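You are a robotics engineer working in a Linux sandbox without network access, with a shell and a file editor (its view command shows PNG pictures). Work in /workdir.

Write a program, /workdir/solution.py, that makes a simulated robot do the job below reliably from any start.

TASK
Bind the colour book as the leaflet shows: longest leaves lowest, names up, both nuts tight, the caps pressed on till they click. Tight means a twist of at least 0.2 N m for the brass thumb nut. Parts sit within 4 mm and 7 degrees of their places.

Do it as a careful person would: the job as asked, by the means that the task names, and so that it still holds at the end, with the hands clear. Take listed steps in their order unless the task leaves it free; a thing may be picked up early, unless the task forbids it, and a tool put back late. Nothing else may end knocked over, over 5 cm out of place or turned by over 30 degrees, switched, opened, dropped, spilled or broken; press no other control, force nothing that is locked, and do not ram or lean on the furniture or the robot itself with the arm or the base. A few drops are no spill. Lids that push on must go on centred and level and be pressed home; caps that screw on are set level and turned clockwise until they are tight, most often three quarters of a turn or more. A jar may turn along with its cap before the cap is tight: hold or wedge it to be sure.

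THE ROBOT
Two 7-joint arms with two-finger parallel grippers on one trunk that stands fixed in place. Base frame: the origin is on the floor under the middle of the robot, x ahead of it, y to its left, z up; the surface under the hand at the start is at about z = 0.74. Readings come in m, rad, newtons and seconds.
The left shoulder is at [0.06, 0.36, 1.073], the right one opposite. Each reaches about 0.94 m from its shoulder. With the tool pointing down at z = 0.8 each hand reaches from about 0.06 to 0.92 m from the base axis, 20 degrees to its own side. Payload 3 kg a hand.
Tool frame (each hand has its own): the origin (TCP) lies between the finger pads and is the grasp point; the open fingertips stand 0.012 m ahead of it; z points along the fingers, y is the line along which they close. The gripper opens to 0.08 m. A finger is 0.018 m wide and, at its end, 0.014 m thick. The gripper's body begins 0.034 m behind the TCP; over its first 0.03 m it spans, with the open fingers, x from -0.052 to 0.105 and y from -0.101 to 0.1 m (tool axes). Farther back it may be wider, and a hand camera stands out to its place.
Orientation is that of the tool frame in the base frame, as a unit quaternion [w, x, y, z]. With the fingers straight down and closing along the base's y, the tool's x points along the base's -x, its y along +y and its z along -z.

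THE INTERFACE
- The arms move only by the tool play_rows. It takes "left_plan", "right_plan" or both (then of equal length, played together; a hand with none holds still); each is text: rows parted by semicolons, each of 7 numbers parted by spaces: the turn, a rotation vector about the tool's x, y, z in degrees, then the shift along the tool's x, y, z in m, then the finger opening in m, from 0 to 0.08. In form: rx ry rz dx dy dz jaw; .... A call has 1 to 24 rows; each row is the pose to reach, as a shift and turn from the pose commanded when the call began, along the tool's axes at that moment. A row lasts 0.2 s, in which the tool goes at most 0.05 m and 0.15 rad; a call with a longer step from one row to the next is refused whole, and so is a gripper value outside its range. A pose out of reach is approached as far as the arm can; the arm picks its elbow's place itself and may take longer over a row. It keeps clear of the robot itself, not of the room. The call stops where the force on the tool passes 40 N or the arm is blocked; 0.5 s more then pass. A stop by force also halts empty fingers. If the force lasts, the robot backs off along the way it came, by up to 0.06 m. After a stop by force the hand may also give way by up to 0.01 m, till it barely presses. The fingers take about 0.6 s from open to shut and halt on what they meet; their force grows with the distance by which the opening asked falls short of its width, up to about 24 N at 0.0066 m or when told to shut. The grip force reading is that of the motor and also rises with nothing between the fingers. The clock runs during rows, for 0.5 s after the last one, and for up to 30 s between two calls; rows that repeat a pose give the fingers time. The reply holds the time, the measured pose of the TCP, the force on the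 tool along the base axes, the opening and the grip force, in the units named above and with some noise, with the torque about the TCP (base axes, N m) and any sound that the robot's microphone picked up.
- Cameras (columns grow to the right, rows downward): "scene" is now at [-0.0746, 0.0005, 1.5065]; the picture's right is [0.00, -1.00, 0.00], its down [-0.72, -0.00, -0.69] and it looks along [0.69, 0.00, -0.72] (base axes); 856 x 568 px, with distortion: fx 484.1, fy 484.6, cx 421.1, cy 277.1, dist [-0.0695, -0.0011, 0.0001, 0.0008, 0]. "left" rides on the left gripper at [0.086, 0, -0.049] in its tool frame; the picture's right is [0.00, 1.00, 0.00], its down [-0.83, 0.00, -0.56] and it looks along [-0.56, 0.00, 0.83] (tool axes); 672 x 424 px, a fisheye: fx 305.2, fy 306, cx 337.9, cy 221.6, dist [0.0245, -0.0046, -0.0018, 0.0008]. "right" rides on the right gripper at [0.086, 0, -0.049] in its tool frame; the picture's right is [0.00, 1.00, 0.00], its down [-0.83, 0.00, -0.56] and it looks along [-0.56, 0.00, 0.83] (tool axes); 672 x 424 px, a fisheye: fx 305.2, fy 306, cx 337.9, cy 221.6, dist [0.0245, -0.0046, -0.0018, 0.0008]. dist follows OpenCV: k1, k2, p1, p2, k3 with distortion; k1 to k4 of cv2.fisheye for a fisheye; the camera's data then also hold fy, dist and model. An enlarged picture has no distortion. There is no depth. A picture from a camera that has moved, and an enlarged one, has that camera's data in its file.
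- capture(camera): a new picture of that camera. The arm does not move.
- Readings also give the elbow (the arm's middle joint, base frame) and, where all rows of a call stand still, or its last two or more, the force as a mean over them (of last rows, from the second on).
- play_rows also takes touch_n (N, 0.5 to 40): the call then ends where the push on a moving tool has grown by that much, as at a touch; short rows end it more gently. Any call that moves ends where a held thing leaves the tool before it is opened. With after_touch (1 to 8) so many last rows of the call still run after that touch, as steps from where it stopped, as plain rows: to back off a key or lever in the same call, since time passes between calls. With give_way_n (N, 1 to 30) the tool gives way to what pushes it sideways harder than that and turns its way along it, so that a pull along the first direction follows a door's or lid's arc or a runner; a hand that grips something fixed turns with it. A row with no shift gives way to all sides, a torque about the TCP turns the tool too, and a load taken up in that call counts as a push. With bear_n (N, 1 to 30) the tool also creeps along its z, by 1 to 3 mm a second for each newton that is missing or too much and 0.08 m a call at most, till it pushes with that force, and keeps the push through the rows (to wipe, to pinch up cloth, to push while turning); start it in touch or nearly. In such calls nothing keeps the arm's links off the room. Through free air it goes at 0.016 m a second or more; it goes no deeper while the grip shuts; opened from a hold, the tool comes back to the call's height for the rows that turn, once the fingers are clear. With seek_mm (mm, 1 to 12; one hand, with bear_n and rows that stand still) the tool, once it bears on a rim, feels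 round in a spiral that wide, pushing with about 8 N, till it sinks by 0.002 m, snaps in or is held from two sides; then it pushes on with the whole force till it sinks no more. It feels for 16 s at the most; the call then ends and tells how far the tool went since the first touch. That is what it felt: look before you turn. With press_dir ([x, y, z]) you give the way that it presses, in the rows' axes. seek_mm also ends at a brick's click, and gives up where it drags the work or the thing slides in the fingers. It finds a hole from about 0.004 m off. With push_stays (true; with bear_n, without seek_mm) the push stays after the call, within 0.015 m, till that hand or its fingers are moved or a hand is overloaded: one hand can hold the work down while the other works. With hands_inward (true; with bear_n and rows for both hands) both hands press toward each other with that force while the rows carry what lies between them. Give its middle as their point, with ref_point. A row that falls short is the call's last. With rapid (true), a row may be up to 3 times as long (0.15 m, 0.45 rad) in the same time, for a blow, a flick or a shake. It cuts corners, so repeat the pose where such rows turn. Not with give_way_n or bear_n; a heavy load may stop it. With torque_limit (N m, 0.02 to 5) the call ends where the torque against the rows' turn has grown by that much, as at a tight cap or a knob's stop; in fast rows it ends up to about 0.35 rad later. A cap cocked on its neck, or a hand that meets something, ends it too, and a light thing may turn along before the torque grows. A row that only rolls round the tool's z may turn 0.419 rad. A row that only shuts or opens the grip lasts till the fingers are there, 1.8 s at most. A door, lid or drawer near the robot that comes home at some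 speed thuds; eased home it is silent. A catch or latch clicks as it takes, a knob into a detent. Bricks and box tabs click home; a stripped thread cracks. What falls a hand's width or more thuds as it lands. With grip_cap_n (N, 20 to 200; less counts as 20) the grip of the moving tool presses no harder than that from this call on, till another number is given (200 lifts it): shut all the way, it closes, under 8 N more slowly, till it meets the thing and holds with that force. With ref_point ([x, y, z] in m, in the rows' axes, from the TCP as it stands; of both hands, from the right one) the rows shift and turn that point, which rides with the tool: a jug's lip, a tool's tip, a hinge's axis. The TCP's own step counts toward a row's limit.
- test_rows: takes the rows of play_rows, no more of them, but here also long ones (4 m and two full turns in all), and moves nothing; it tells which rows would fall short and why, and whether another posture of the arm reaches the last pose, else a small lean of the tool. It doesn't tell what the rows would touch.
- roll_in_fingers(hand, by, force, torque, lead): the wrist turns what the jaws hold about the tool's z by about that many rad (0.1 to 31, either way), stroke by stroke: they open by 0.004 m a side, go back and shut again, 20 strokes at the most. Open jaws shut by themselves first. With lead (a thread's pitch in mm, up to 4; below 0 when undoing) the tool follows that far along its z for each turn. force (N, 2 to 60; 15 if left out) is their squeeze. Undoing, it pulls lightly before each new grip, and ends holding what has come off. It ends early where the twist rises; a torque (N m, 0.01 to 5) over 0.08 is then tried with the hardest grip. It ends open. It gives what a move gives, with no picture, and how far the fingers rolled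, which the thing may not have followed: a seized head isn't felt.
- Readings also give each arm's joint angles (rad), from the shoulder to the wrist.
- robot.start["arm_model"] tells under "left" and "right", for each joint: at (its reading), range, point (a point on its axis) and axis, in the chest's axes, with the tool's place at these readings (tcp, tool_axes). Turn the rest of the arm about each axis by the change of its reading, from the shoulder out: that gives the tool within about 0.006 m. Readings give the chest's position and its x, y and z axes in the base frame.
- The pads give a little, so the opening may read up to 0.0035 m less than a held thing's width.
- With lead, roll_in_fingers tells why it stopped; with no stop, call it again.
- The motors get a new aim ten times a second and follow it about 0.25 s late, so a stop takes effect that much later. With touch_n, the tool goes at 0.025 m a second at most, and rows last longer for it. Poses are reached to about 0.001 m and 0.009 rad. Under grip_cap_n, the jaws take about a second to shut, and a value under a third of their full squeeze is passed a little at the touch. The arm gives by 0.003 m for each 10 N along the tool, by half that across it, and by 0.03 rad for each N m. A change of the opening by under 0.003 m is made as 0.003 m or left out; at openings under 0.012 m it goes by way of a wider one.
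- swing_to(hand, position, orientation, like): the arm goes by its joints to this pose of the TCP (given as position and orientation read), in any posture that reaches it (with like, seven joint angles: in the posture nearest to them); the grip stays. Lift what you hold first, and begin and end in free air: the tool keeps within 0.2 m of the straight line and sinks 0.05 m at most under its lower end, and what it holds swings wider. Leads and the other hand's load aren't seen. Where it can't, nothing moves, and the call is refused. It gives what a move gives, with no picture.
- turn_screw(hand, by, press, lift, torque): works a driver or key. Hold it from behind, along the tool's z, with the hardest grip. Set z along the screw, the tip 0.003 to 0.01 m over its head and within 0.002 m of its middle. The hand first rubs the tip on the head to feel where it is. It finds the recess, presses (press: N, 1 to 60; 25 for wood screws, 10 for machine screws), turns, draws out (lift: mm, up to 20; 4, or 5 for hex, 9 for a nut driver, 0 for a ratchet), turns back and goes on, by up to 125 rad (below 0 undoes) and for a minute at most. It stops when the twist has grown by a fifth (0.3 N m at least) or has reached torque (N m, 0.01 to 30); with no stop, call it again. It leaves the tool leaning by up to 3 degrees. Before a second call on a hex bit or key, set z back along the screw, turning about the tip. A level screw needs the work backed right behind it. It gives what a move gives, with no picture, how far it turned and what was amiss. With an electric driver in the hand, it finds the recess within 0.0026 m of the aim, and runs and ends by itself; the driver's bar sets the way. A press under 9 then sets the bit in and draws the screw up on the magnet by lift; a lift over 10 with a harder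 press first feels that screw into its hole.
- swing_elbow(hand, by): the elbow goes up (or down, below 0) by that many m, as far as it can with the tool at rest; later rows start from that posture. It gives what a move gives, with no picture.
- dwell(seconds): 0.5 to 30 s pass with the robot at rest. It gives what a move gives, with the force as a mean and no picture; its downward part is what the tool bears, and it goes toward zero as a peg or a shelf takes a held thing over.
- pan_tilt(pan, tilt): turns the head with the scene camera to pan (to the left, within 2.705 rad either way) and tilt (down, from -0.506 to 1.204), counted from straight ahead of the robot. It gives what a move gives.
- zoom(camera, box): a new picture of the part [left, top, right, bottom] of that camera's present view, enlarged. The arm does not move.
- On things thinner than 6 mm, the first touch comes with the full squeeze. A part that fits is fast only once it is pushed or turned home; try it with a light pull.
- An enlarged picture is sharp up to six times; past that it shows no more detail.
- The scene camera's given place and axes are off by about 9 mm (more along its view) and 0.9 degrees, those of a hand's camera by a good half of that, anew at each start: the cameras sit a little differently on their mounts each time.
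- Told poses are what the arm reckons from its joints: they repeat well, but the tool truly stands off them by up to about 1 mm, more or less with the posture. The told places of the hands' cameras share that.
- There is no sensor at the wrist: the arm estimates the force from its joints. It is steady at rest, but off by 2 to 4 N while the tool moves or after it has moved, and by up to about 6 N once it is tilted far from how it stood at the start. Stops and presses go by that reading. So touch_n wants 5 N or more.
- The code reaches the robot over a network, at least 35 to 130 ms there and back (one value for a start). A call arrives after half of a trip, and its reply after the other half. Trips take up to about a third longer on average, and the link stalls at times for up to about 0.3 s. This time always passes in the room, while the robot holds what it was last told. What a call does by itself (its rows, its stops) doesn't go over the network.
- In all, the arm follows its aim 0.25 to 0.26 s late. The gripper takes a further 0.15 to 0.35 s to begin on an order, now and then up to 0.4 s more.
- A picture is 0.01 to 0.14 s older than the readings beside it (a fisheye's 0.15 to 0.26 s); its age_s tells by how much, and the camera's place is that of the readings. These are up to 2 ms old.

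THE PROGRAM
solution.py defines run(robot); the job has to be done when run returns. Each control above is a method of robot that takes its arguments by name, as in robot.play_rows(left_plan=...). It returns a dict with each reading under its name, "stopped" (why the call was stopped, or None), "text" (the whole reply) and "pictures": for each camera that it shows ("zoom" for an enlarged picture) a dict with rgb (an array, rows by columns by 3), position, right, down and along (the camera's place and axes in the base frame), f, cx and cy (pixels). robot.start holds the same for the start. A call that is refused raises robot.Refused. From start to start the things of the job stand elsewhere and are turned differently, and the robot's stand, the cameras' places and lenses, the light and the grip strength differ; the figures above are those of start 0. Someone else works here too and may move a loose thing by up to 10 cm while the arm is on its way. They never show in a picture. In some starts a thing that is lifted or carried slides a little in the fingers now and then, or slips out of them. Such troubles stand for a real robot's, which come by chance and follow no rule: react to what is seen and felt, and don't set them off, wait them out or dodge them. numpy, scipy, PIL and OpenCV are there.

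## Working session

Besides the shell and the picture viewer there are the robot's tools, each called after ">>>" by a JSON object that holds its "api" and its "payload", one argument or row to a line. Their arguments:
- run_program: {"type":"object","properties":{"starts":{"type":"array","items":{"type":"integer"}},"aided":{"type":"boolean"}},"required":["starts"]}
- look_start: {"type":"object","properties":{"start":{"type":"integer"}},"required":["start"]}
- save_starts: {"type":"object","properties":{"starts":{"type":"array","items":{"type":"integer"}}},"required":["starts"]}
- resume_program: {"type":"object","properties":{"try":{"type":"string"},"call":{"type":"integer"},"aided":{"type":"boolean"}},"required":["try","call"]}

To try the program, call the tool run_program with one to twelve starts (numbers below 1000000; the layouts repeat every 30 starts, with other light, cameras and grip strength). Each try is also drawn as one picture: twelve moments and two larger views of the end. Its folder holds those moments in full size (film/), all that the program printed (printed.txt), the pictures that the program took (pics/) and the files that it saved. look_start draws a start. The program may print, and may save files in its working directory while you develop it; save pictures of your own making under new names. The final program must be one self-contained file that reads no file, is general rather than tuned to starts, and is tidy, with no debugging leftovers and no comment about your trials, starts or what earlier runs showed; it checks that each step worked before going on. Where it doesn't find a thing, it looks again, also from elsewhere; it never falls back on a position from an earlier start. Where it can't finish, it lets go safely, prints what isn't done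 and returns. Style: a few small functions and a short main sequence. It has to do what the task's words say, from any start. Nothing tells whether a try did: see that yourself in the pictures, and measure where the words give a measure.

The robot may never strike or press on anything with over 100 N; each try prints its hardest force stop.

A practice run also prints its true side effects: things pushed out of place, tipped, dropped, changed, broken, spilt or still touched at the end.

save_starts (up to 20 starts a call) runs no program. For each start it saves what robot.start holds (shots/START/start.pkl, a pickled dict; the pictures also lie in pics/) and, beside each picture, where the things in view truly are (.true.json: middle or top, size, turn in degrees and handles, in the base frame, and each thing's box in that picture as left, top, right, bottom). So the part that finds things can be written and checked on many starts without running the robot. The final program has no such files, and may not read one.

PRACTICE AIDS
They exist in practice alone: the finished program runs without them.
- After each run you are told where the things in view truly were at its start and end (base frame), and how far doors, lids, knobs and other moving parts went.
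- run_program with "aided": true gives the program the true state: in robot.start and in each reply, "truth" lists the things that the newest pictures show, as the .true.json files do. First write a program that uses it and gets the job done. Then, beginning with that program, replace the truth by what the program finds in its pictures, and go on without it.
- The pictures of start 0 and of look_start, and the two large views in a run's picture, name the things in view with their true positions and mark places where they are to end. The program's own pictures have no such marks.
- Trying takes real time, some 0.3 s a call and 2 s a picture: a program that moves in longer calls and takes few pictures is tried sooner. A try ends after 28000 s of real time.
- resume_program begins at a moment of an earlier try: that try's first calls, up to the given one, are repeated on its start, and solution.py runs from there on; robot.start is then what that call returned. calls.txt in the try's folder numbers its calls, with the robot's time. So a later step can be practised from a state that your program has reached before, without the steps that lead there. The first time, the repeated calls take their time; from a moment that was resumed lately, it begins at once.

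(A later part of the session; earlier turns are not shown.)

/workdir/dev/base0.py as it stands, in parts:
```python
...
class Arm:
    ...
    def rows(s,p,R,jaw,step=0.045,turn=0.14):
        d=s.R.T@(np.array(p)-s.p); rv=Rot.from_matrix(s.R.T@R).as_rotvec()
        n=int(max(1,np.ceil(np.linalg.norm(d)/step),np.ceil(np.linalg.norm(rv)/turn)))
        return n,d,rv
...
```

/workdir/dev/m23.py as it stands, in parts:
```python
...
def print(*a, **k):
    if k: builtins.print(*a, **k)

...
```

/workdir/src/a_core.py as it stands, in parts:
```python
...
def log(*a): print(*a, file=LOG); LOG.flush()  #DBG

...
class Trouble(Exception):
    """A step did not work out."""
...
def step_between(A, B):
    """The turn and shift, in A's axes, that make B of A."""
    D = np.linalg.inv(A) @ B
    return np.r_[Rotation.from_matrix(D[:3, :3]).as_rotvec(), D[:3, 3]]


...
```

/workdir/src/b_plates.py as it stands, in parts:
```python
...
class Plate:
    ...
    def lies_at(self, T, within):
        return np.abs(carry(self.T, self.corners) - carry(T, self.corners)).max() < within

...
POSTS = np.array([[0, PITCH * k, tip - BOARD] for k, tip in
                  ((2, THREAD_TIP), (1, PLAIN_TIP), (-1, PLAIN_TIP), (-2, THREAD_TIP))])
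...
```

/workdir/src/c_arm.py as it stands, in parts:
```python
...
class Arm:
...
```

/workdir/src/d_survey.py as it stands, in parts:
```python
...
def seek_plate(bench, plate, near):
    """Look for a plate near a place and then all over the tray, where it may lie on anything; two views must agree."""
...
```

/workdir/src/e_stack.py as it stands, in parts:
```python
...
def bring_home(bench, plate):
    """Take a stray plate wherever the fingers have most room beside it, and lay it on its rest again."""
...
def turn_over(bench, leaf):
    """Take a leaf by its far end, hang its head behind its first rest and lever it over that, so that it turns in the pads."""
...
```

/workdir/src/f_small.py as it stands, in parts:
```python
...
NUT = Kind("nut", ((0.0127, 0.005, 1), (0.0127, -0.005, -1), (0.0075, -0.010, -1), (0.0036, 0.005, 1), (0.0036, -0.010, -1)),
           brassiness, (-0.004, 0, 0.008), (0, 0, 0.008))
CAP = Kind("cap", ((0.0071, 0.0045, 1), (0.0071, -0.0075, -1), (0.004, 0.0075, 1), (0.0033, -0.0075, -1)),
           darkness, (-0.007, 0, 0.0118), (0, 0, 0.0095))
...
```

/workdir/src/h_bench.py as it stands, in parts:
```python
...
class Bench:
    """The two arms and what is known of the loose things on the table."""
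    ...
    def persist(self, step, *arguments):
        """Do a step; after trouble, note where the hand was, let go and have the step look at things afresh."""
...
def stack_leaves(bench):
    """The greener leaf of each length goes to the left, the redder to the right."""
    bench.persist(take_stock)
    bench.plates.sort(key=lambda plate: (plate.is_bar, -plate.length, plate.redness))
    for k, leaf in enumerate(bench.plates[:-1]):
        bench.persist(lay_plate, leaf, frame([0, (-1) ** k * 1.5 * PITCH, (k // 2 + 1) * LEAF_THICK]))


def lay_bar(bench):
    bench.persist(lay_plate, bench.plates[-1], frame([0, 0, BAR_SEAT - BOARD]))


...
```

```bash
cd /workdir && cat src/g_mount.py; cat dev/m23.py; cat tools/build.sh tools/res.sh tools/brief.sh tools/lg.sh; nproc; free -g
```

```text
# ---------------------------------------------------------------- bringing nuts and caps to their posts

NUT_GAPE = 0.035
MOUNTING_LEANS = (25, 33, 42)
TURNING_LEANS = (-25, -20, -15, -8, 0, 10, 20, 30, 36, 42, 47)


def book_points(board):
    """Points in the stacked book, its nuts and its board."""
    x, y = np.meshgrid(np.linspace(-0.152, 0.026, 23), np.linspace(-0.075, 0.075, 21))
    leaves = sum(x > LEAF_HEAD - length - 0.004 for length in LENGTHS) * LEAF_THICK
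    z = (leaves + 0.028 * (np.abs(x) < 0.016)) * (np.abs(y) < 0.068) * (x < 0.02)
    return carry(board, np.vstack([np.stack([x, y, share * z], -1).reshape(-1, 3) for share in (0.5, 1)]))


def leaflet_points(board):
    y, z = np.meshgrid(np.arange(-0.32, 0.1, 0.02), np.arange(0, 0.2, 0.02))
    return board[:3, 3] + np.stack([LEAFLET + 0.55 * z, y, z + TABLE - BOARD], -1).reshape(-1, 3)


def hindrance(arm, pose, jaw, obstacles):
    """By how much a pose is out of reach, too low for the hand's cameras, or too near to things."""
    corners = np.array([(box[i, 0], 0, box[1, 2]) for box in hand_boxes(jaw)[:3] for i in (0, 1)])
    return max(0, arm.stretch(pose) - LONGEST_STRETCH, MAT + 0.003 - carry(pose.matrix, corners)[:, 2].min(),
               0.005 - clearance(pose, jaw, obstacles))


def ground_heights(part, points):
    """How high the ground is under points near a part: the tray's where the picture shows wood, else the table's."""
    colours = part.ground.colours(points[None] * [1, 1, 0] + MAT * UP)[0]
    wood = colours[:, 0] - colours[:, 2] > 0.35
    return np.maximum(np.where(wood, MAT, TABLE), part.middle[2] - part.kind.depth(part.axis) - 0.001)


def holds_on(arm, part):
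    """Poses that take a part by its wall or its ends with the finger tips just over the ground."""
    kind, bearing = part.kind, arm.bearing(part.middle)
    soles = np.array([(x, side * (kind.radius + y), 0.013) for x in (-0.01, 0, 0.01)
                      for side in (-1, 1) for y in (0.004, 0.012, 0.02)])
    ways = [(kind.turn_point, lean) for lean in TURNING_LEANS]
    ways += [(kind.mount_point, lean) for lean in MOUNTING_LEANS if part.is_upright]
    for (point, lean), turn in itertools.product(ways, range(0, 360, 15)):
        pose = pose_putting(point, part.middle, wrap(heading(part.axis) + turn, bearing + 140 * arm.outward), lean)
        if arm.can_turn_to(pose):
            tips = carry(pose.matrix, soles)
            yield pose.shifted(max(0, (ground_heights(part, tips) - tips[:, 2]).max() + 0.001) * UP), point


def righting_lean(held):
    """The lean at which a held part stands most nearly upright, and the tilt that it has then."""
    return min(((lean, tilt_of(Pose(np.zeros(3), 0, lean).matrix[:3, :3] @ held.axis)) for lean in TURNING_LEANS),
               key=lambda item: item[1])


def mounting_yaw(arm, point, post, lean):
    """The least yaw at which the arm gets a point of its tool over a post, or None."""
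    tip = carry(arm.board, post) + 0.007 * UP
    for yaw in np.linspace(heading(arm.board[:, 0]), arm.bearing(tip), 4):
        if arm.stretch(pose_putting(point, tip, yaw, lean)) < LONGEST_STRETCH:
            return yaw
    return None


@dataclass
class Hold:
    """A way to take a part, and the yaw at which it then goes on its post; None if it has to be set down first."""
    cost: float
    arm: Arm
    part: Part
    pose: Pose
    yaw: float


def choose_hold(bench, kind, post):
    """The best way to take one of the loose parts of a kind: straight to its post, or else to stand it up."""
    holds = []
    for arm, part in itertools.product(bench.arms, (part for part in bench.loose if part.kind is kind)):
        obstacles = bench.obstacles(but=part)
        for pose, point in holds_on(arm, part):
            held = part.moved(np.linalg.inv(pose.matrix))
            yaw = mounting_yaw(arm, point, post, pose.lean) if point == kind.mount_point else None
            skew = np.degrees(np.arcsin(abs(held.axis[1])))
            cost = 30 * (yaw is None) + righting_lean(held)[1] * (yaw is None) + 4 * min(skew, 90 - skew)
            cost += 20000 * hindrance(arm, pose, 2 * kind.radius + 0.014, obstacles)
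            cost += 2000 * np.linalg.norm(held.middle - point) + 40000 * max(held.middle[2] - 0.0125, 0)
            cost += 0.05 * abs(pose.lean) + 0.02 * abs(pose.yaw - arm.bearing(part.middle) - 30 * arm.outward)
            cost += 50 * sum(arm is hold.arm and abs(pose.yaw - hold.pose.yaw) < 20 and
                             np.linalg.norm(part.middle - hold.part.middle) < 0.005 for hold in bench.tried)
            holds.append(Hold(cost, arm, part, pose, yaw))
    if not holds:
        raise Trouble(f"no loose {kind.name} is to be seen")
    hold = min(holds, key=lambda hold: hold.cost)  #DBG
    log('hold', hold.arm.side, kind.name, hold.part.middle, round(hold.cost, 1), hold.pose.angles.round(), hold.yaw, carry(np.linalg.inv(hold.pose.matrix), hold.part.middle))  #DBG
    return min(holds, key=lambda hold: hold.cost)


def pick_part(hold):
    """Look once more, then take the part; gives it in the tool's frame."""
    arm, part, gape = hold.arm, hold.part, 2 * hold.part.kind.radius + 0.014
    arm.take_turn()
    arm.travel(hold.pose.shifted(0.03 * UP), jaw=gape)
    seen = seen_near(arm.look(around(part.middle, 0.026)), part, UP)
    if seen is None or np.linalg.norm(seen.middle - part.middle) > 0.005:
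        raise Trouble(f"a {part.kind.name} is no longer where it was")
    pose = hold.pose.shifted(seen.middle - part.middle)
    arm.reach(pose.shifted(0.018 * UP), within=0.002)
    if not arm.go(pose, speed=0.25, touch_n=8) or not arm.grip(0.012, 2 * part.kind.radius + 0.004):
        raise Trouble(f"a {part.kind.name} is not to be gripped")
    held = Part(part.kind, seen.middle, UP if part.is_upright else part.axis).moved(np.linalg.inv(arm.T))
    held.middle[1] = 0
    arm.reach(arm.asked.shifted(0.03 * UP))
    return held


def set_down(bench, arm, held):
    """Stand a held part on a free spot of the tray, as upright as the wrist allows; gives the spot."""
    spot, lean, obstacles = bench.free_spot(), righting_lean(held)[0], bench.obstacles()
    poses = []
    for turn in (90, 270, 60, 120, 240, 30, 150, 210):
        pose = pose_putting(held.middle, spot, arm.bearing(spot) + turn * arm.outward, lean)
        lowest = min(held.moved(pose.matrix).hull[:, 2].min(), carry(pose.matrix, pad_corner(lean))[2])
        poses.append(pose.shifted((MAT + 0.001 - lowest) * UP))
    pose = min(poses, key=lambda pose: hindrance(arm, pose, arm.width + 0.012, obstacles))
    log('set down', spot, pose.angles, hindrance(arm, pose, arm.width + 0.012, obstacles))  #DBG
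    arm.travel(pose.shifted(0.012 * UP), within=0.002)
    arm.go(pose, speed=0.08, touch_n=7)
    arm.fingers(arm.width + 0.012)
    arm.reach(arm.asked.shifted(0.03 * UP))
    return spot


def slip_over(arm, held, post, yaw):
    """Measure a held part and its post in one picture, and let it go over the post's tip; tells whether it did."""
    kind, lean, posts = held.kind, arm.asked.lean, POSTS[POSTS[:, 1] * post[1] > 0]

    def over(offset):
        return pose_putting(held.middle, carry(arm.board, post + offset + kind.depth(UP) * UP), yaw, lean)

    arm.travel(over([-0.026, 0, 0.012]))
    guess = held.moved(arm.T)
    view = arm.look(np.vstack([around(guess.middle, 0.02), *(around(tip, 0.012) for tip in carry(arm.board, posts))]))
    seen, board = seen_near(view, guess, UP, least=0.3, sway=0), fit_board(view, arm.board, posts)
    log('   in hand', seen and (seen.middle - guess.middle) * 1e3)  #DBG
    if board is None:
        raise Trouble("the board is no longer where it was")
    arm.note_board(board)
    if seen is None or np.linalg.norm(seen.middle - guess.middle) > 0.003:
        return False
    held = seen.moved(np.linalg.inv(arm.T))
    for aside in (np.zeros(3), *0.0012 * spokes(6)[[0, 3, 1, 4, 2, 5]]):
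        arm.reach(over(aside + 0.004 * UP), within=0.001)
        arm.go(over(aside - 0.0035 * UP), speed=0.04, touch_n=7)
        log('   sunk', (over(0).position - arm.pose.position) * 1e3)  #DBG
        if arm.pose.position[2] < over(-0.0018 * UP).position[2]:
            arm.fingers(arm.width + 0.008)
            arm.reach(arm.asked.shifted(0.02 * UP))
            return True
        arm.go(over(aside + 0.004 * UP), speed=0.1)
    return False


def height_on_post(arm, kind, post):
    """How high over the bar a part of this kind stands on a post, or None if there is none."""
    tip = carry(arm.board, post)
    pose = pose_putting(kind.mount_point, tip + 0.025 * UP, heading(arm.board[:, 0]), 22.0)
    arm.travel(arm.within_reach(pose), jaw=NUT_GAPE, height=0.855)
    part = Part(kind, tip * [1, 1, 0] + (BAR_SEAT + 0.004 + kind.depth(UP)) * UP, UP)
    seen = seen_near(arm.look(around(part.middle, 0.03)), part, (tip - arm.eye) * [1, 1, 0], least=0.5, sway=0)
    log('   on post', seen and (seen.middle - part.middle + 0.004 * UP) * 1e3)  #DBG
    if seen is None or np.linalg.norm((seen.middle - tip)[:2]) > 0.003:
        return None
    return seen.middle[2] - kind.depth(UP) - BAR_SEAT


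def put_on_post(bench, kind, post):
    """Take a loose part of this kind to a post, by way of a free spot where it lies awkwardly."""
    log('MOUNT', kind.name, post, bench.mishap)  #DBG
    if bench.mishap is not None:
        arm, bench.loose = bench.nearest(carry(bench.board, post))[0], []
        locate_board(arm, POSTS[1:3] if kind is NUT else POSTS[::3])
        if height_on_post(arm, kind, post) is not None:
            return
    for _ in range(7):
        if not any(part.kind is kind for part in bench.loose):
            bench.loose = find_parts(bench, bench.wanted)
        hold = choose_hold(bench, kind, post)
        bench.loose.remove(hold.part)
        bench.tried.append(hold)
        held = pick_part(hold)
        if hold.yaw is not None and slip_over(hold.arm, held, post, hold.yaw):
            if height_on_post(hold.arm, kind, post) is None:
                break
            return
        part = examine(hold.arm, kind, set_down(bench, hold.arm, held) + 0.008 * UP)
        bench.loose += [part] if part else []
    raise Trouble(f"a {kind.name} does not go on its post")


# ---------------------------------------------------------------- tightening and pressing home

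HOLDING = 28.0


def touch_board(arm, post):
    """Set shut fingers on the board's margin across from a post, leaning away from it."""
    spot = carry(arm.board, [-0.118, 0.083 * arm.outward, 0])
    pose = pose_putting(pad_corner(-15), spot, heading(spot - carry(arm.board, post)), -15)
    arm.take_turn()
    arm.travel(pose.shifted(0.018 * UP), jaw=0.0, within=0.0015)
    if arm.go(pose.shifted(-0.01 * UP), speed=0.1, touch_n=6):
        raise Trouble("the board is not under the holding hand")
    log('touched', (arm.pose.position - pose.position) * 1e3)  #DBG


def bear_down(arm, slack):
    """Press the board to the tray with no push sideways, which would drag it."""
    inward = unit((arm.shoulder - arm.pose.position) * [1, 1, 0])
    for _ in range(4):
        missing = HOLDING * UP - arm.force
        if np.linalg.norm(missing) < slack:
            return
        arm.go(arm.asked.shifted((0.4 * missing[2] * inward - missing) / 2200), speed=0.1)
    if arm.force[2] < HOLDING / 2:
        raise Trouble("the board is not under the holding hand")


def strokes_for(arm, post):
    """Ways to turn a nut clockwise, as poses 8 degrees apart, the best first: in reach and off the next post.

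    They span one or two of the nut's eight lobes, so that each new grip finds it as the last one did."""
    plain_posts = post_lines(arm.board, POSTS[1:3])

    def pose_at(turn, lean):
        pose = pose_putting(NUT.turn_point, carry(arm.board, post), heading(arm.board[:, 0]) + turn * arm.outward, lean)
        return pose.shifted((BAR_SEAT + 0.004 - carry(pose.matrix, pad_corner(lean))[2]) * UP)

    ways = [(96, 138, 0), *itertools.product([48], range(138, 163, 4), (0, -10, -20, -25, -30, -35, -40, -45))]
    ranked = []
    for span, most, lean in ways:
        poses = [pose_at(turn, lean) for turn in range(most - span, most + 1, 8)][::-arm.outward]
        amiss = max(max(0, arm.stretch(pose) - LONGEST_STRETCH, 0.0048 - clearance(pose, NUT_GAPE, plain_posts))
                    for pose in poses)
        ranked.append((60000 * amiss + most - lean - span, poses))
    return [poses for _, poses in sorted(ranked, key=lambda way: way[0])]


def turn_nut(arm, stroke):
    """Swing back, grip the nut and turn it bit by bit. Gives how far off the hand's axis it was along the pads,
    which shows in how the hand is pulled aside; or None if it is so tight that the pads ride up its lobes."""
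    back = [pose for pose in stroke[::-1] if pose.yaw > arm.asked.yaw + 1]
    arm.play([(pose, NUT_GAPE) for pose in [arm.asked] + back])
    arm.recheck(0.4)
    arm.play([(stroke[0], NUT_GAPE), (stroke[0], 0.0)])
    least, pulled = arm.width, arm.pose.position - stroke[0].position
    log('X', 0, arm.width, arm.moment[2], ((arm.pose.position - arm.asked.position) * 1e3).round(1), arm.partner.force, arm.partner.pose.position)  #DBG
    for k in range(1, len(stroke), 2):
        arm.play([(pose, 0.0) for pose in stroke[k:k + 2]])
        least = min(least, arm.width)
        log('X', k * 8 + 8, arm.width, arm.moment[2], ((arm.pose.position - arm.asked.position) * 1e3).round(1), arm.partner.force, arm.partner.pose.position)  #DBG
        if arm.stopped or arm.width < 2 * NUT.radius - 0.004:
            raise Trouble("a nut does not turn as it should")
        if arm.width > least + 0.0006:
            return None
    chord = direction(stroke[0].yaw) - direction(stroke[-1].yaw)
    return (arm.pose.position - stroke[-1].position - pulled) @ chord / (chord @ chord)


def screw_down(arm, post):
    """Turn a nut stroke by stroke till it is tight; gives the number of turns.

    A leaning right hand drags the book on the way that the nut is off its axis, so it aims a little past the nut."""
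    strokes = strokes_for(arm, post)
    arm.travel(strokes[0][3].shifted(0.03 * UP), jaw=NUT_GAPE)
    stroke = next((stroke for stroke in strokes[:8] if arm.can_reach(*stroke[3::-1], *stroke)), strokes[0])
    log('stroke', stroke[0].angles, stroke[-1].angles, len(stroke))  #DBG
    arm.reach(stroke[3].shifted(0.025 * UP), within=0.0015)
    if not arm.go(stroke[3], speed=0.2, touch_n=8):
        raise Trouble("the fingers do not get round a nut")
    shift, past = 0.0, 1.5 * (arm.side == "right" and stroke[0].lean < 0)
    for turns in np.arange(0, 9, (stroke[0].yaw - stroke[-1].yaw) / 360):
        bear_down(arm.partner, 7)
        offset = turn_nut(arm, [pose.shifted(shift * direction(stroke[0].yaw)) for pose in stroke])
        if offset is None:
            log('turns', turns)  #DBG
            return turns
        shift = np.clip((shift + past * (shift + offset)) / 2, -0.005, 0.008)
        log('X 99 0.0 0 [%.1f %.1f]' % (offset * 1e3, shift * 1e3))  #DBG
    raise Trouble("a nut turns on and on")


def tighten(bench, post):
    """Screw a nut down while the other hand holds the book; one that stops too soon is tried once more."""
    arm = bench.left if post[1] > 0 else bench.right
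    log('TIGHTEN', arm.side)  #DBG
    locate_board(arm, POSTS[1:3])
    touch_board(arm.partner, post)
    bear_down(arm.partner, 2.5)
    turns = screw_down(arm, post)
    arm.fingers(NUT_GAPE)
    arm.park()
    arm.partner.let_go()
    locate_board(arm, POSTS[1:3])
    height = height_on_post(arm, NUT, post)
    if height is None or height > 0.002 or (turns < 5.3 and bench.mishap is None):
        raise Trouble("a nut does not seem to be down on the bar")


def press_home(bench, post):
    """Push a cap down with shut finger tips till it clicks; it takes only while upright, so they stay over the post."""
    arm = bench.nearest(carry(bench.board, post))[0]
    log('PRESS', arm.side)  #DBG
    locate_board(arm, POSTS[::3])
    top = carry(arm.board, post + [0.0005, 0, 0.0065])
    poses = [pose_putting(pad_corner(lean), top, arm.bearing(top), lean) for lean in (15, 25, 33)]
    pose = min(poses, key=lambda pose: max(arm.stretch(pose), LONGEST_STRETCH - 0.005))
    arm.travel(pose.shifted(0.005 * UP), jaw=0.0, within=0.001)
    arm.sounds = ""
    arm.go(pose.shifted(-0.002 * UP), speed=0.1)
    start, inward = arm.pose.position, unit((arm.shoulder - top) * [1, 1, 0])
    for step in range(36):
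        if "snap" in arm.sounds or "click" in arm.sounds or arm.stopped or arm.pose.position[2] < start[2] - 0.005:
            break
        deeper = 0.0018 * (0.2 * inward - UP) * (arm.force[2] < 34)
        rocking = 0.001 * spokes(6)[step // 2 % 6] * (step > 20)
        arm.go(arm.asked.shifted(deeper + 0.6 * (start + rocking - arm.pose.position) * [1, 1, 0]), speed=0.1)
        log('X', step, ((arm.pose.position - start) * 1e3).round(1), arm.force, arm.sounds)  #DBG
    arm.go(pose.shifted(0.02 * UP), speed=0.3)
    if "snap" not in arm.sounds and "click" not in arm.sounds:
        raise Trouble("a cap does not click")


STATE = dict(wait=None, done=set())
_play, _pick_plate, _pick_part = Arm.play, pick_plate, pick_part

def arm_drop(key, choices):
    if key not in STATE['done']:
        STATE['done'].add(key)
        STATE['wait'] = RNG.choice(choices)

def pick_plate(arm, plate, grip):
    held = _pick_plate(arm, plate, grip)
    arm_drop(id(plate), [0, 0, 0, 0, 0, 1])
    return held

def pick_part(hold):
    held = _pick_part(hold)
    if hold.yaw is not None:
        arm_drop(len(STATE['bench'].wanted), [0, 0, 0, 1, 2])
    return held

def play(self, rows, **options):
    level = np.linalg.norm((rows[-1][0].position - self.pose.position)[:2]) > 0.012
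    if self.held and STATE['wait'] is not None and (level or STATE.get('begun')):
        STATE['begun'] = True
        STATE['wait'] -= 1
        if STATE['wait'] < 0:
            STATE['wait'], STATE['begun'] = None, False
            k = int(max(0, len(rows) - 3 - abs(RNG.normal(0, 0.35 * len(rows)))))
            self.held = 0.0
            _play(self, rows[:k] + [(pose, self.width + 0.008) for pose, _ in rows[k:k + 3]])
            log('DROP', k, len(rows), rows[k][0].position)
            STATE['dropped'] = True
            raise Trouble("dropped on purpose")
    _play(self, rows, **options)

_stand_clear = Bench.stand_clear
def stand_clear(self):
    _stand_clear(self)
    if STATE.pop('dropped', None):
        STATE['n'] = STATE.get('n', 0) + 1
        r = self.left.robot.zoom(camera='scene', box=[250, 170, 640, 340])
        cv2.imwrite('drop%02d.jpg' % STATE['n'], r['pictures']['zoom']['rgb'][:, :, ::-1])
        log('DROPPIC', STATE['n'])

Arm.play, Bench.stand_clear = play, stand_clear
import builtins
def print(*a, **k):
    if k: builtins.print(*a, **k)

def run(robot):
    global RNG
    RNG = np.random.default_rng(int(abs(robot.start['left_position'][0]) * 1e4))
    bench = STATE['bench'] = Bench(robot)
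    try:
        stack_leaves(bench)
        lay_bar(bench)
        for kind, post in zip((NUT, NUT, CAP, CAP), POSTS[[3, 0, 2, 1]]):
            bench.persist(put_on_post, kind, post)
            bench.wanted.remove(kind)
    except Trouble as trouble:
        log('FAILED', trouble)
    bench.stand_clear()
#!/bin/bash
# build.sh [extra main]  -> dev build ; build.sh final -> stripped
cd /workdir
if [ "$1" = final ]; then cat src/*.py | grep -v '#DBG' > solution.py; else cat src/*.py $1 > solution.py; fi
python3 -m py_compile solution.py
#!/bin/bash
# res.sh run main.py : dev build whose run() starts from a resumed moment; calibration is taken from that run's log
cd /workdir
python3 - "$1" > /tmp/state.py <<'P'
import sys,re,numpy as np
L=open(f'/workdir/runs/{sys.argv[1]}/log.txt',errors='replace').read()
c=re.findall(r'calib \d+ \[(.*?)\] \[(.*?)\]',L)
fx=[list(np.radians(np.array(a.split(),float)))+list(np.array(b.split(),float)[:3]/1e3) for a,b in c]
b=re.findall(r'fit_board \[(.*?)\] (\S+)',L)[-1]
print('\n\nFIX =',[[float(v) for v in f] for f in fx]); print('BOARD0 =',[float(v) for v in b[0].split()],',',b[1])
lv={}
for l,p,h in re.findall(r'\n   (\d+) \[(.*?)\] (\S+) \S+',L):
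    p=[float(v) for v in p.split()]
    if int(l)!=132: lv.setdefault((int(l),round(p[1]*50)),(int(l)/1000,p,float(h)))
print('LEAVES =',list(lv.values()))
print('''
class Resumed:
    def __init__(self, robot):
        self.r = robot
        self.start = dict(robot.capture(camera='left'))
        self.start['pictures'] = {**self.start['pictures'], **robot.capture(camera='right')['pictures']}
        self.start = {**robot.dwell(seconds=0.5), 'pictures': self.start['pictures']}
    def __getattr__(self, k): return getattr(self.r, k)

def resumed(robot):
    robot = Resumed(robot)
    bench = Bench(robot); left, right = bench.arms
    bench.plates = [Plate(l, frame(p, h), rest=frame(p, h)) for l, p, h in LEAVES]
    for arm, fix in zip((left, right), FIX):
        arm.fix, arm.board, arm.jaw = np.array(fix), frame(*BOARD0), round(arm.width, 3)
    return bench
''')
P
cat src/*.py /tmp/state.py $2 > solution.py; python3 -m py_compile solution.py
#!/bin/bash
grep -a -E "${2:-fit_board|in hand|LEAF|BAR|seated|^board|stopped|^grip}" /workdir/runs/$1/log.txt | sed -n '/LEAF\|BAR/,$p' | sed -E 's/([0-9]\.[0-9])[0-9]{3}([] ])/\1\2/g' | tr -s ' ' | tr '\n' '|' | sed 's/LEAF/\nLEAF/g; s/BAR/\nBAR/'; echo
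#!/bin/bash
# lg.sh run pattern nlines : compact log
sed -E 's/ j \[[^]]*\]//; s/ +/ /g; s/\[ /[/g; s/ \]/]/g' /workdir/runs/$1/log.txt | grep -a -A${3:-30} -m1 -E "$2" | cut -c1-${4:-200}
2
               total        used        free      shared  buff/cache   available
Mem:               3           0           3           0           0           3
Swap:              0           0           0
```

```bash
cd /workdir && ls runs | tail -12; ls shots | head -30; python3 - <<'P'
import pickle,glob
for s in range(0,20):
    try:
        d=pickle.load(open(f'shots/{s}/start.pkl','rb')); print(s,d['left_position'])
    except Exception as e: print(s,'-')
P
grep -a -n -B6 -A12 TROUBLE runs/053_start5/log.txt | cut -c1-260 | head -60
```

```text
047_start2
048_start2
049_start2
050_start2
051_start2
052_start2
053_start0
053_start5
054_start1
054_start3
055_start1
055_start3
0
1
10
11
12
13
14
15
16
17
18
19
2
3
4
5
6
7
8
9
0 [0.6024, 0.1937, 1.0499]
1 [0.5648, 0.2192, 1.0554]
2 [0.5547, 0.3234, 1.0785]
3 [0.6797, 0.119, 1.0183]
4 [0.5805, 0.1961, 1.0388]
5 [0.5111, 0.2682, 1.0676]
6 [0.6139, 0.2021, 1.0616]
7 [0.495, 0.1886, 1.0583]
8 [0.5439, 0.2103, 1.0034]
9 [0.512, 0.2057, 1.0957]
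10 [0.4754, 0.1957, 1.0416]
11 [0.6421, 0.2222, 1.0128]
12 [0.6631, 0.2016, 1.0208]
13 [0.6047, 0.2066, 1.0162]
14 [0.5687, 0.1914, 1.0569]
15 [0.5389, 0.1096, 1.0591]
16 [0.627, 0.2995, 1.0448]
17 [0.5278, 0.1954, 1.0272]
18 [0.4929, 0.2054, 1.0587]
19 [0.623, 0.2091, 1.0907]
187-pick 0.126 [ 0.8441 -0.2583  0.762 ] -0.02669123258848068
188-    r 4 err [-0.6  0.2 -0.3] 0.0 0.0 at [ 0.7962 -0.2581  0.7833] 0 25 -0.1 f [ 0.1 -0.3 -0.1] w 0.0592 0.0 j [-0.   0.9  0.1  1.6 -0.6  0.2 -2.5] 218.0   
189-    r 4 err [-0.9  0.2 -0.2] 0.0 0.0 at [ 0.7959 -0.2581  0.7694] 0 25 -0.1 f [ 1.1 -0.6 -1. ] w 0.0592 0.1 j [ 0.   0.9  0.1  1.6 -0.6  0.2 -2.5] 219.5 {'touch_n': 10}  
190-    r 2 err [-0.9  0.2 -0.2] 0.0 0.0 at [ 0.7959 -0.2581  0.7694] 0 25 -0.1 f [ 1.1 -0.7 -1. ] w 0.045 31.0 j [ 0.   0.9  0.1  1.6 -0.6  0.2 -2.5] 221.4   
191-    r 5 err [-0.1 -0.4 -0.3] 0.0 0.0 at [ 0.7958 -0.2585  0.8377] 0 25 -0.1 f [ 1.   0.5 -3. ] w 0.045 30.8 j [-0.1  0.8  0.2  1.7 -0.6  0.3 -2.6] 223.1   
192-    r 11 err [-0.3 -1.6 -1.1] 0.0 -0.2 at [0.7059 0.0539 0.8369] 0 25 -0.2 f [-0.3 -1.5 -1.2] w 0.035 0.0 j [ 0.5  0.8  0.   1.5 -0.6  0.5 -2.1] 225.5  stopped in row 10 (right hand): the held thing left the tool; the comm 
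193:TROUBLE a part slipped out of the fingers
194-    r 2 err [-0.2 -0.   0.2] 0.1 -0.0 at [0.7057 0.0539 0.8371] 0 25 -0.2 f [ 0.1 -1.4 -1.9] w 0.0418 0.1 j [ 0.5  0.8  0.   1.5 -0.6  0.5 -2.1] 226.9   
195-    r 6 err [-0.2 -0.3 -0.2] -0.1 0.0 at [0.7055 0.0536 0.9298] 0 25 -0.2 f [ 0.9 -0.5 -0.6] w 0.0418 0.1 j [ 0.5  0.7  0.1  1.6 -0.6  0.6 -2.2] 228.8   
196-    r 15 err [ 0.1 -0.6  0.9] -0.0 0.1 at [ 0.6201 -0.4606  0.9809] -40 10 -0.1 f [ 0.  -0.1 -0.5] w 0.0418 0.2 j [-0.1  0.1 -0.   2.2 -0.1  0.7 -2.5] 232.4   
197-PLATE a leaf of 126 mm [0.    0.036 0.015] True
198-    l 14 err [ 0.3 -0.4 -0.5] 0.3 0.1 at [0.7366 0.0162 0.8695] 0 28 0.2 f [ 0.6  0.3 -0.1] w 0.0521 0.0 j [ 0.4  0.8  0.1  1.6 -0.7  0.4 -2.1] 235.8   
199-    l 4 err [-0.4 -0.3 -0.9] -0.2 0.1 at [0.7359 0.0163 0.8383] 0 28 0.2 f [ 0.5 -0.1 -0.9] w 0.0521 0.0 j [ 0.4  0.8  0.   1.6 -0.7  0.4 -2.1] 237.3   
200-  shot 40
201-contrast 0.9
202-fit_board [0.7821 0.0194 0.7611] -0.02 192 0.98
203-  shot 41
204-   seated [-0.0712  0.1241  0.4651  0.4651 -0.3843 -4.9363] [1.   0.93 0.52 0.69 0.75]
205-    l 6 err [-0.4  0.6 -0.1] 0.0 0.0 at [0.7355 0.0169 0.9299] 0 28 0.2 f [ 1.9 -0.3 -1.8] w 0.0521 0.1 j [ 0.4  0.6  0.1  1.6 -0.7  0.5 -2.2] 240.8   
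```

```bash
cd /workdir && cat > dev/m23.py <<'E'


STATE = dict(wait=None, done=set())
_play, _pick_plate, _pick_part = Arm.play, pick_plate, pick_part

def arm_drop(key, choices):
    if key not in STATE['done'] and not STATE.get('off'):
        STATE['done'].add(key)
        STATE['wait'] = RNG.choice(choices)

def pick_plate(arm, plate, grip):
    held = _pick_plate(arm, plate, grip)
    arm_drop(id(plate), [0, 1, 1, 1, 2, 2, 3, 4])
    return held

def pick_part(hold):
    held = _pick_part(hold)
    if hold.yaw is not None:
        arm_drop(len(STATE['bench'].wanted), [0, 1, 1, 2, 2])
    return held

def play(self, rows, **options):
    moving = np.linalg.norm((rows[-1][0].position - self.pose.position)) > 0.012
    if not self.held:
        STATE['wait'] = None
    if self.held and STATE['wait'] is not None and moving:
        STATE['wait'] -= 1
        if STATE['wait'] < 0:
            STATE['wait'] = None
            k = int(max(0, len(rows) - 3 - abs(RNG.normal(0, 0.35 * len(rows)))))
            self.held = 0.0
            _play(self, rows[:k] + [(pose, self.width + 0.008) for pose, _ in rows[k:k + 3]])
            log('DROP', k, len(rows), rows[k][0].position)
            STATE['dropped'] = True
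            raise Trouble("dropped on purpose")
    _play(self, rows, **options)

def snap(bench):
    STATE['n'] = STATE.get('n', 0) + 1
    r = bench.left.robot.zoom(camera='scene', box=[250, 170, 640, 340])
    cv2.imwrite('drop%02d.jpg' % STATE['n'], r['pictures']['zoom']['rgb'][:, :, ::-1])
    log('DROPPIC', STATE['n'])

_stand_clear = Bench.stand_clear
def stand_clear(self):
    _stand_clear(self)
    if STATE.pop('dropped', None):
        snap(self)

Arm.play, Bench.stand_clear = play, stand_clear
import builtins
def print(*a, **k):
    if k: builtins.print(*a, **k)

def flips(bench):
    bench.persist(take_stock)
    bench.plates.sort(key=lambda plate: (plate.is_bar, -plate.length, plate.redness))
    for leaf in [bench.plates[k] for k in (0, 7, 12, 3, 13)]:
        for _ in range(2):
            try:
                log('FLIP', leaf.name, leaf.rest[:3, 3])
                turn_over(bench, leaf)
            except Trouble as trouble:
                log('TROUBLE', trouble)
            bench.stand_clear()
            snap(bench)
            try:
                seen = seek_plate(bench, leaf, leaf.middle)
                leaf.T = seen.T
                log('FLIPPED', seen.name_up, leaf.lies_at(leaf.rest, 0.006), step_between(leaf.rest, leaf.T) * [57, 57, 57, 1e3, 1e3, 1e3])
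                if not leaf.lies_at(leaf.rest, 0.006):
                    bring_home(bench, leaf)
                    leaf.T = seek_plate(bench, leaf, leaf.middle).T
            except Trouble as trouble:
                log('TROUBLE', trouble)
                bench.stand_clear()
                break

def run(robot):
    global RNG
    x = robot.start['left_position'][0]
    RNG = np.random.default_rng(int(abs(x) * 1e4) + SEED)
    bench = STATE['bench'] = Bench(robot)
    try:
        if round(x, 2) in FLIPS:
            return flips(bench)
        stack_leaves(bench)
        lay_bar(bench)
        for kind, post in zip((NUT, NUT, CAP, CAP), POSTS[[3, 0, 2, 1]]):
            bench.persist(put_on_post, kind, post)
            bench.wanted.remove(kind)
    except Trouble as trouble:
        log('FAILED', trouble)
    bench.stand_clear()

SEED, FLIPS = 0, (0.68,)
E
tools/build.sh dev/m23.py
```

```text
(no output)
```

>>> {"api": "run_program", "payload": {
  "starts": [1,3]
}}

```text
start 1: the program ran to its end; ended at 1394 s after 610 calls; force stops 0; side effects: none; picture: runs/056_start1/film.png
truly, at the start (base frame, m): clay shade leaf middle [0.796, 0.322, 0.759], turned -90.0 degrees; sage shade leaf middle [0.653, 0.322, 0.759], turned -90.0 degrees; pine shade leaf middle [0.781, 0.248, 0.759], turned -90.0 degrees; mist shade leaf middle [0.638, 0.248, 0.759], turned -90.0 degrees; peach shade leaf middle [0.819, 0.174, 0.759], turned -90.0 degrees; brick shade leaf middle [0.676, 0.174, 0.759], turned -90.0 degrees; moss shade leaf middle [0.804, 0.1, 0.759], turned -90.0 degrees; amber shade leaf middle [0.661, 0.1, 0.759], turned -90.0 degrees; willow shade leaf middle [0.818, -0.16, 0.759], turned -90.0 degrees; ivy shade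 leaf middle [0.675, -0.16, 0.759], turned -90.0 degrees; rust shade leaf middle [0.781, -0.234, 0.759], turned -90.0 degrees; shell shade leaf middle [0.638, -0.234, 0.759], turned -90.0 degrees; fern shade leaf middle [0.796, -0.308, 0.759], turned -90.0 degrees; apricot shade leaf middle [0.653, -0.308, 0.759], turned -90.0 degrees; clamp bar middle [0.588, -0.03, 0.76], turned -90.0 degrees; brass thumb nut middle [0.754, -0.488, 0.747], turned -30.0 degrees
truly, at the end (base frame, m): clay shade leaf middle [0.796, 0.322, 0.759], turned -90.0 degrees; sage shade leaf middle [0.653, 0.322, 0.759], turned -90.0 degrees; pine shade leaf middle [0.69, -0.16, 0.759], turned -89.0 degrees; mist shade leaf middle [0.638, 0.248, 0.759], turned -90.0 degrees; peach shade leaf middle [0.819, 0.172, 0.759], turned -90.0 degrees; brick shade leaf middle [0.676, 0.174, 0.759], turned -90.0 degrees; moss shade leaf middle [0.804, 0.101, 0.759], turned -90.0 degrees; amber shade leaf middle [0.661, 0.1, 0.759], turned -90.0 degrees; willow shade leaf middle [0.819, -0.16, 0.759], turned -90.0 degrees; ivy shade leaf middle [0.676, -0.159, 0.764], turned -90.0 degrees; rust shade leaf middle [0.718, -0.065, 0.763], turned -90.0 degrees; shell shade leaf middle [0.638, -0.234, 0.759], turned -90.0 degrees; fern shade leaf middle [0.796, -0.308, 0.759], turned -90.0 degrees; apricot shade leaf middle [0.653, -0.308, 0.759], turned -90.0 degrees; clamp bar middle [0.588, -0.03, 0.76], turned -90.0 degrees; brass thumb nut middle [0.754, -0.488, 0.747], turned -30.0 degrees

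start 3: the program ran to its end; ended at 1023 s after 445 calls; force stops 0; side effects: none; picture: runs/056_start3/film.png
truly, at the start (base frame, m): clay shade leaf middle [0.796, 0.272, 0.759], turned -90.0 degrees; sage shade leaf middle [0.653, 0.272, 0.759], turned -90.0 degrees; pine shade leaf middle [0.781, 0.198, 0.759], turned -90.0 degrees; mist shade leaf middle [0.638, 0.198, 0.759], turned -90.0 degrees; peach shade leaf middle [0.819, 0.124, 0.759], turned -90.0 degrees; brick shade leaf middle [0.676, 0.124, 0.759], turned -90.0 degrees; moss shade leaf middle [0.804, 0.05, 0.759], turned -90.0 degrees; amber shade leaf middle [0.661, 0.05, 0.759], turned -90.0 degrees; willow shade leaf middle [0.818, -0.21, 0.759], turned -90.0 degrees; ivy shade leaf middle [0.675, -0.21, 0.759], turned -90.0 degrees; rust shade leaf middle [0.781, -0.284, 0.759], turned -90.0 degrees; shell shade leaf middle [0.638, -0.284, 0.759], turned -90.0 degrees; fern shade leaf middle [0.796, -0.358, 0.759], turned -90.0 degrees; apricot shade leaf middle [0.653, -0.358, 0.759], turned -90.0 degrees; clamp bar middle [0.588, -0.08, 0.76], turned -90.0 degrees; brass thumb nut middle [0.686, -0.528, 0.747], turned 53.0 degrees
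truly, at the end (base frame, m): clay shade leaf middle [0.797, 0.272, 0.759], turned -90.0 degrees; sage shade leaf middle [0.654, 0.272, 0.759], turned -90.0 degrees; pine shade leaf middle [0.782, 0.198, 0.759], turned -91.0 degrees; mist shade leaf middle [0.638, 0.197, 0.759], turned -91.0 degrees; peach shade leaf middle [0.819, 0.124, 0.759], turned -90.0 degrees; brick shade leaf middle [0.684, 0.123, 0.759], turned -90.0 degrees; moss shade leaf middle [0.804, 0.05, 0.759], turned -90.0 degrees; amber shade leaf middle [0.661, 0.05, 0.759], turned -90.0 degrees; willow shade leaf middle [0.819, -0.21, 0.759], turned -90.0 degrees; ivy shade leaf middle [0.676, -0.21, 0.759], turned -90.0 degrees; rust shade leaf middle [0.781, -0.284, 0.759], turned -90.0 degrees; shell shade leaf middle [0.638, -0.284, 0.759], turned -91.0 degrees; fern shade leaf middle [0.796, -0.358, 0.759], turned -90.0 degrees; apricot shade leaf middle [0.653, -0.358, 0.759], turned -90.0 degrees; clamp bar middle [0.588, -0.08, 0.76], turned -90.0 degrees; brass thumb nut middle [0.686, -0.528, 0.747], turned 53.0 degrees
```

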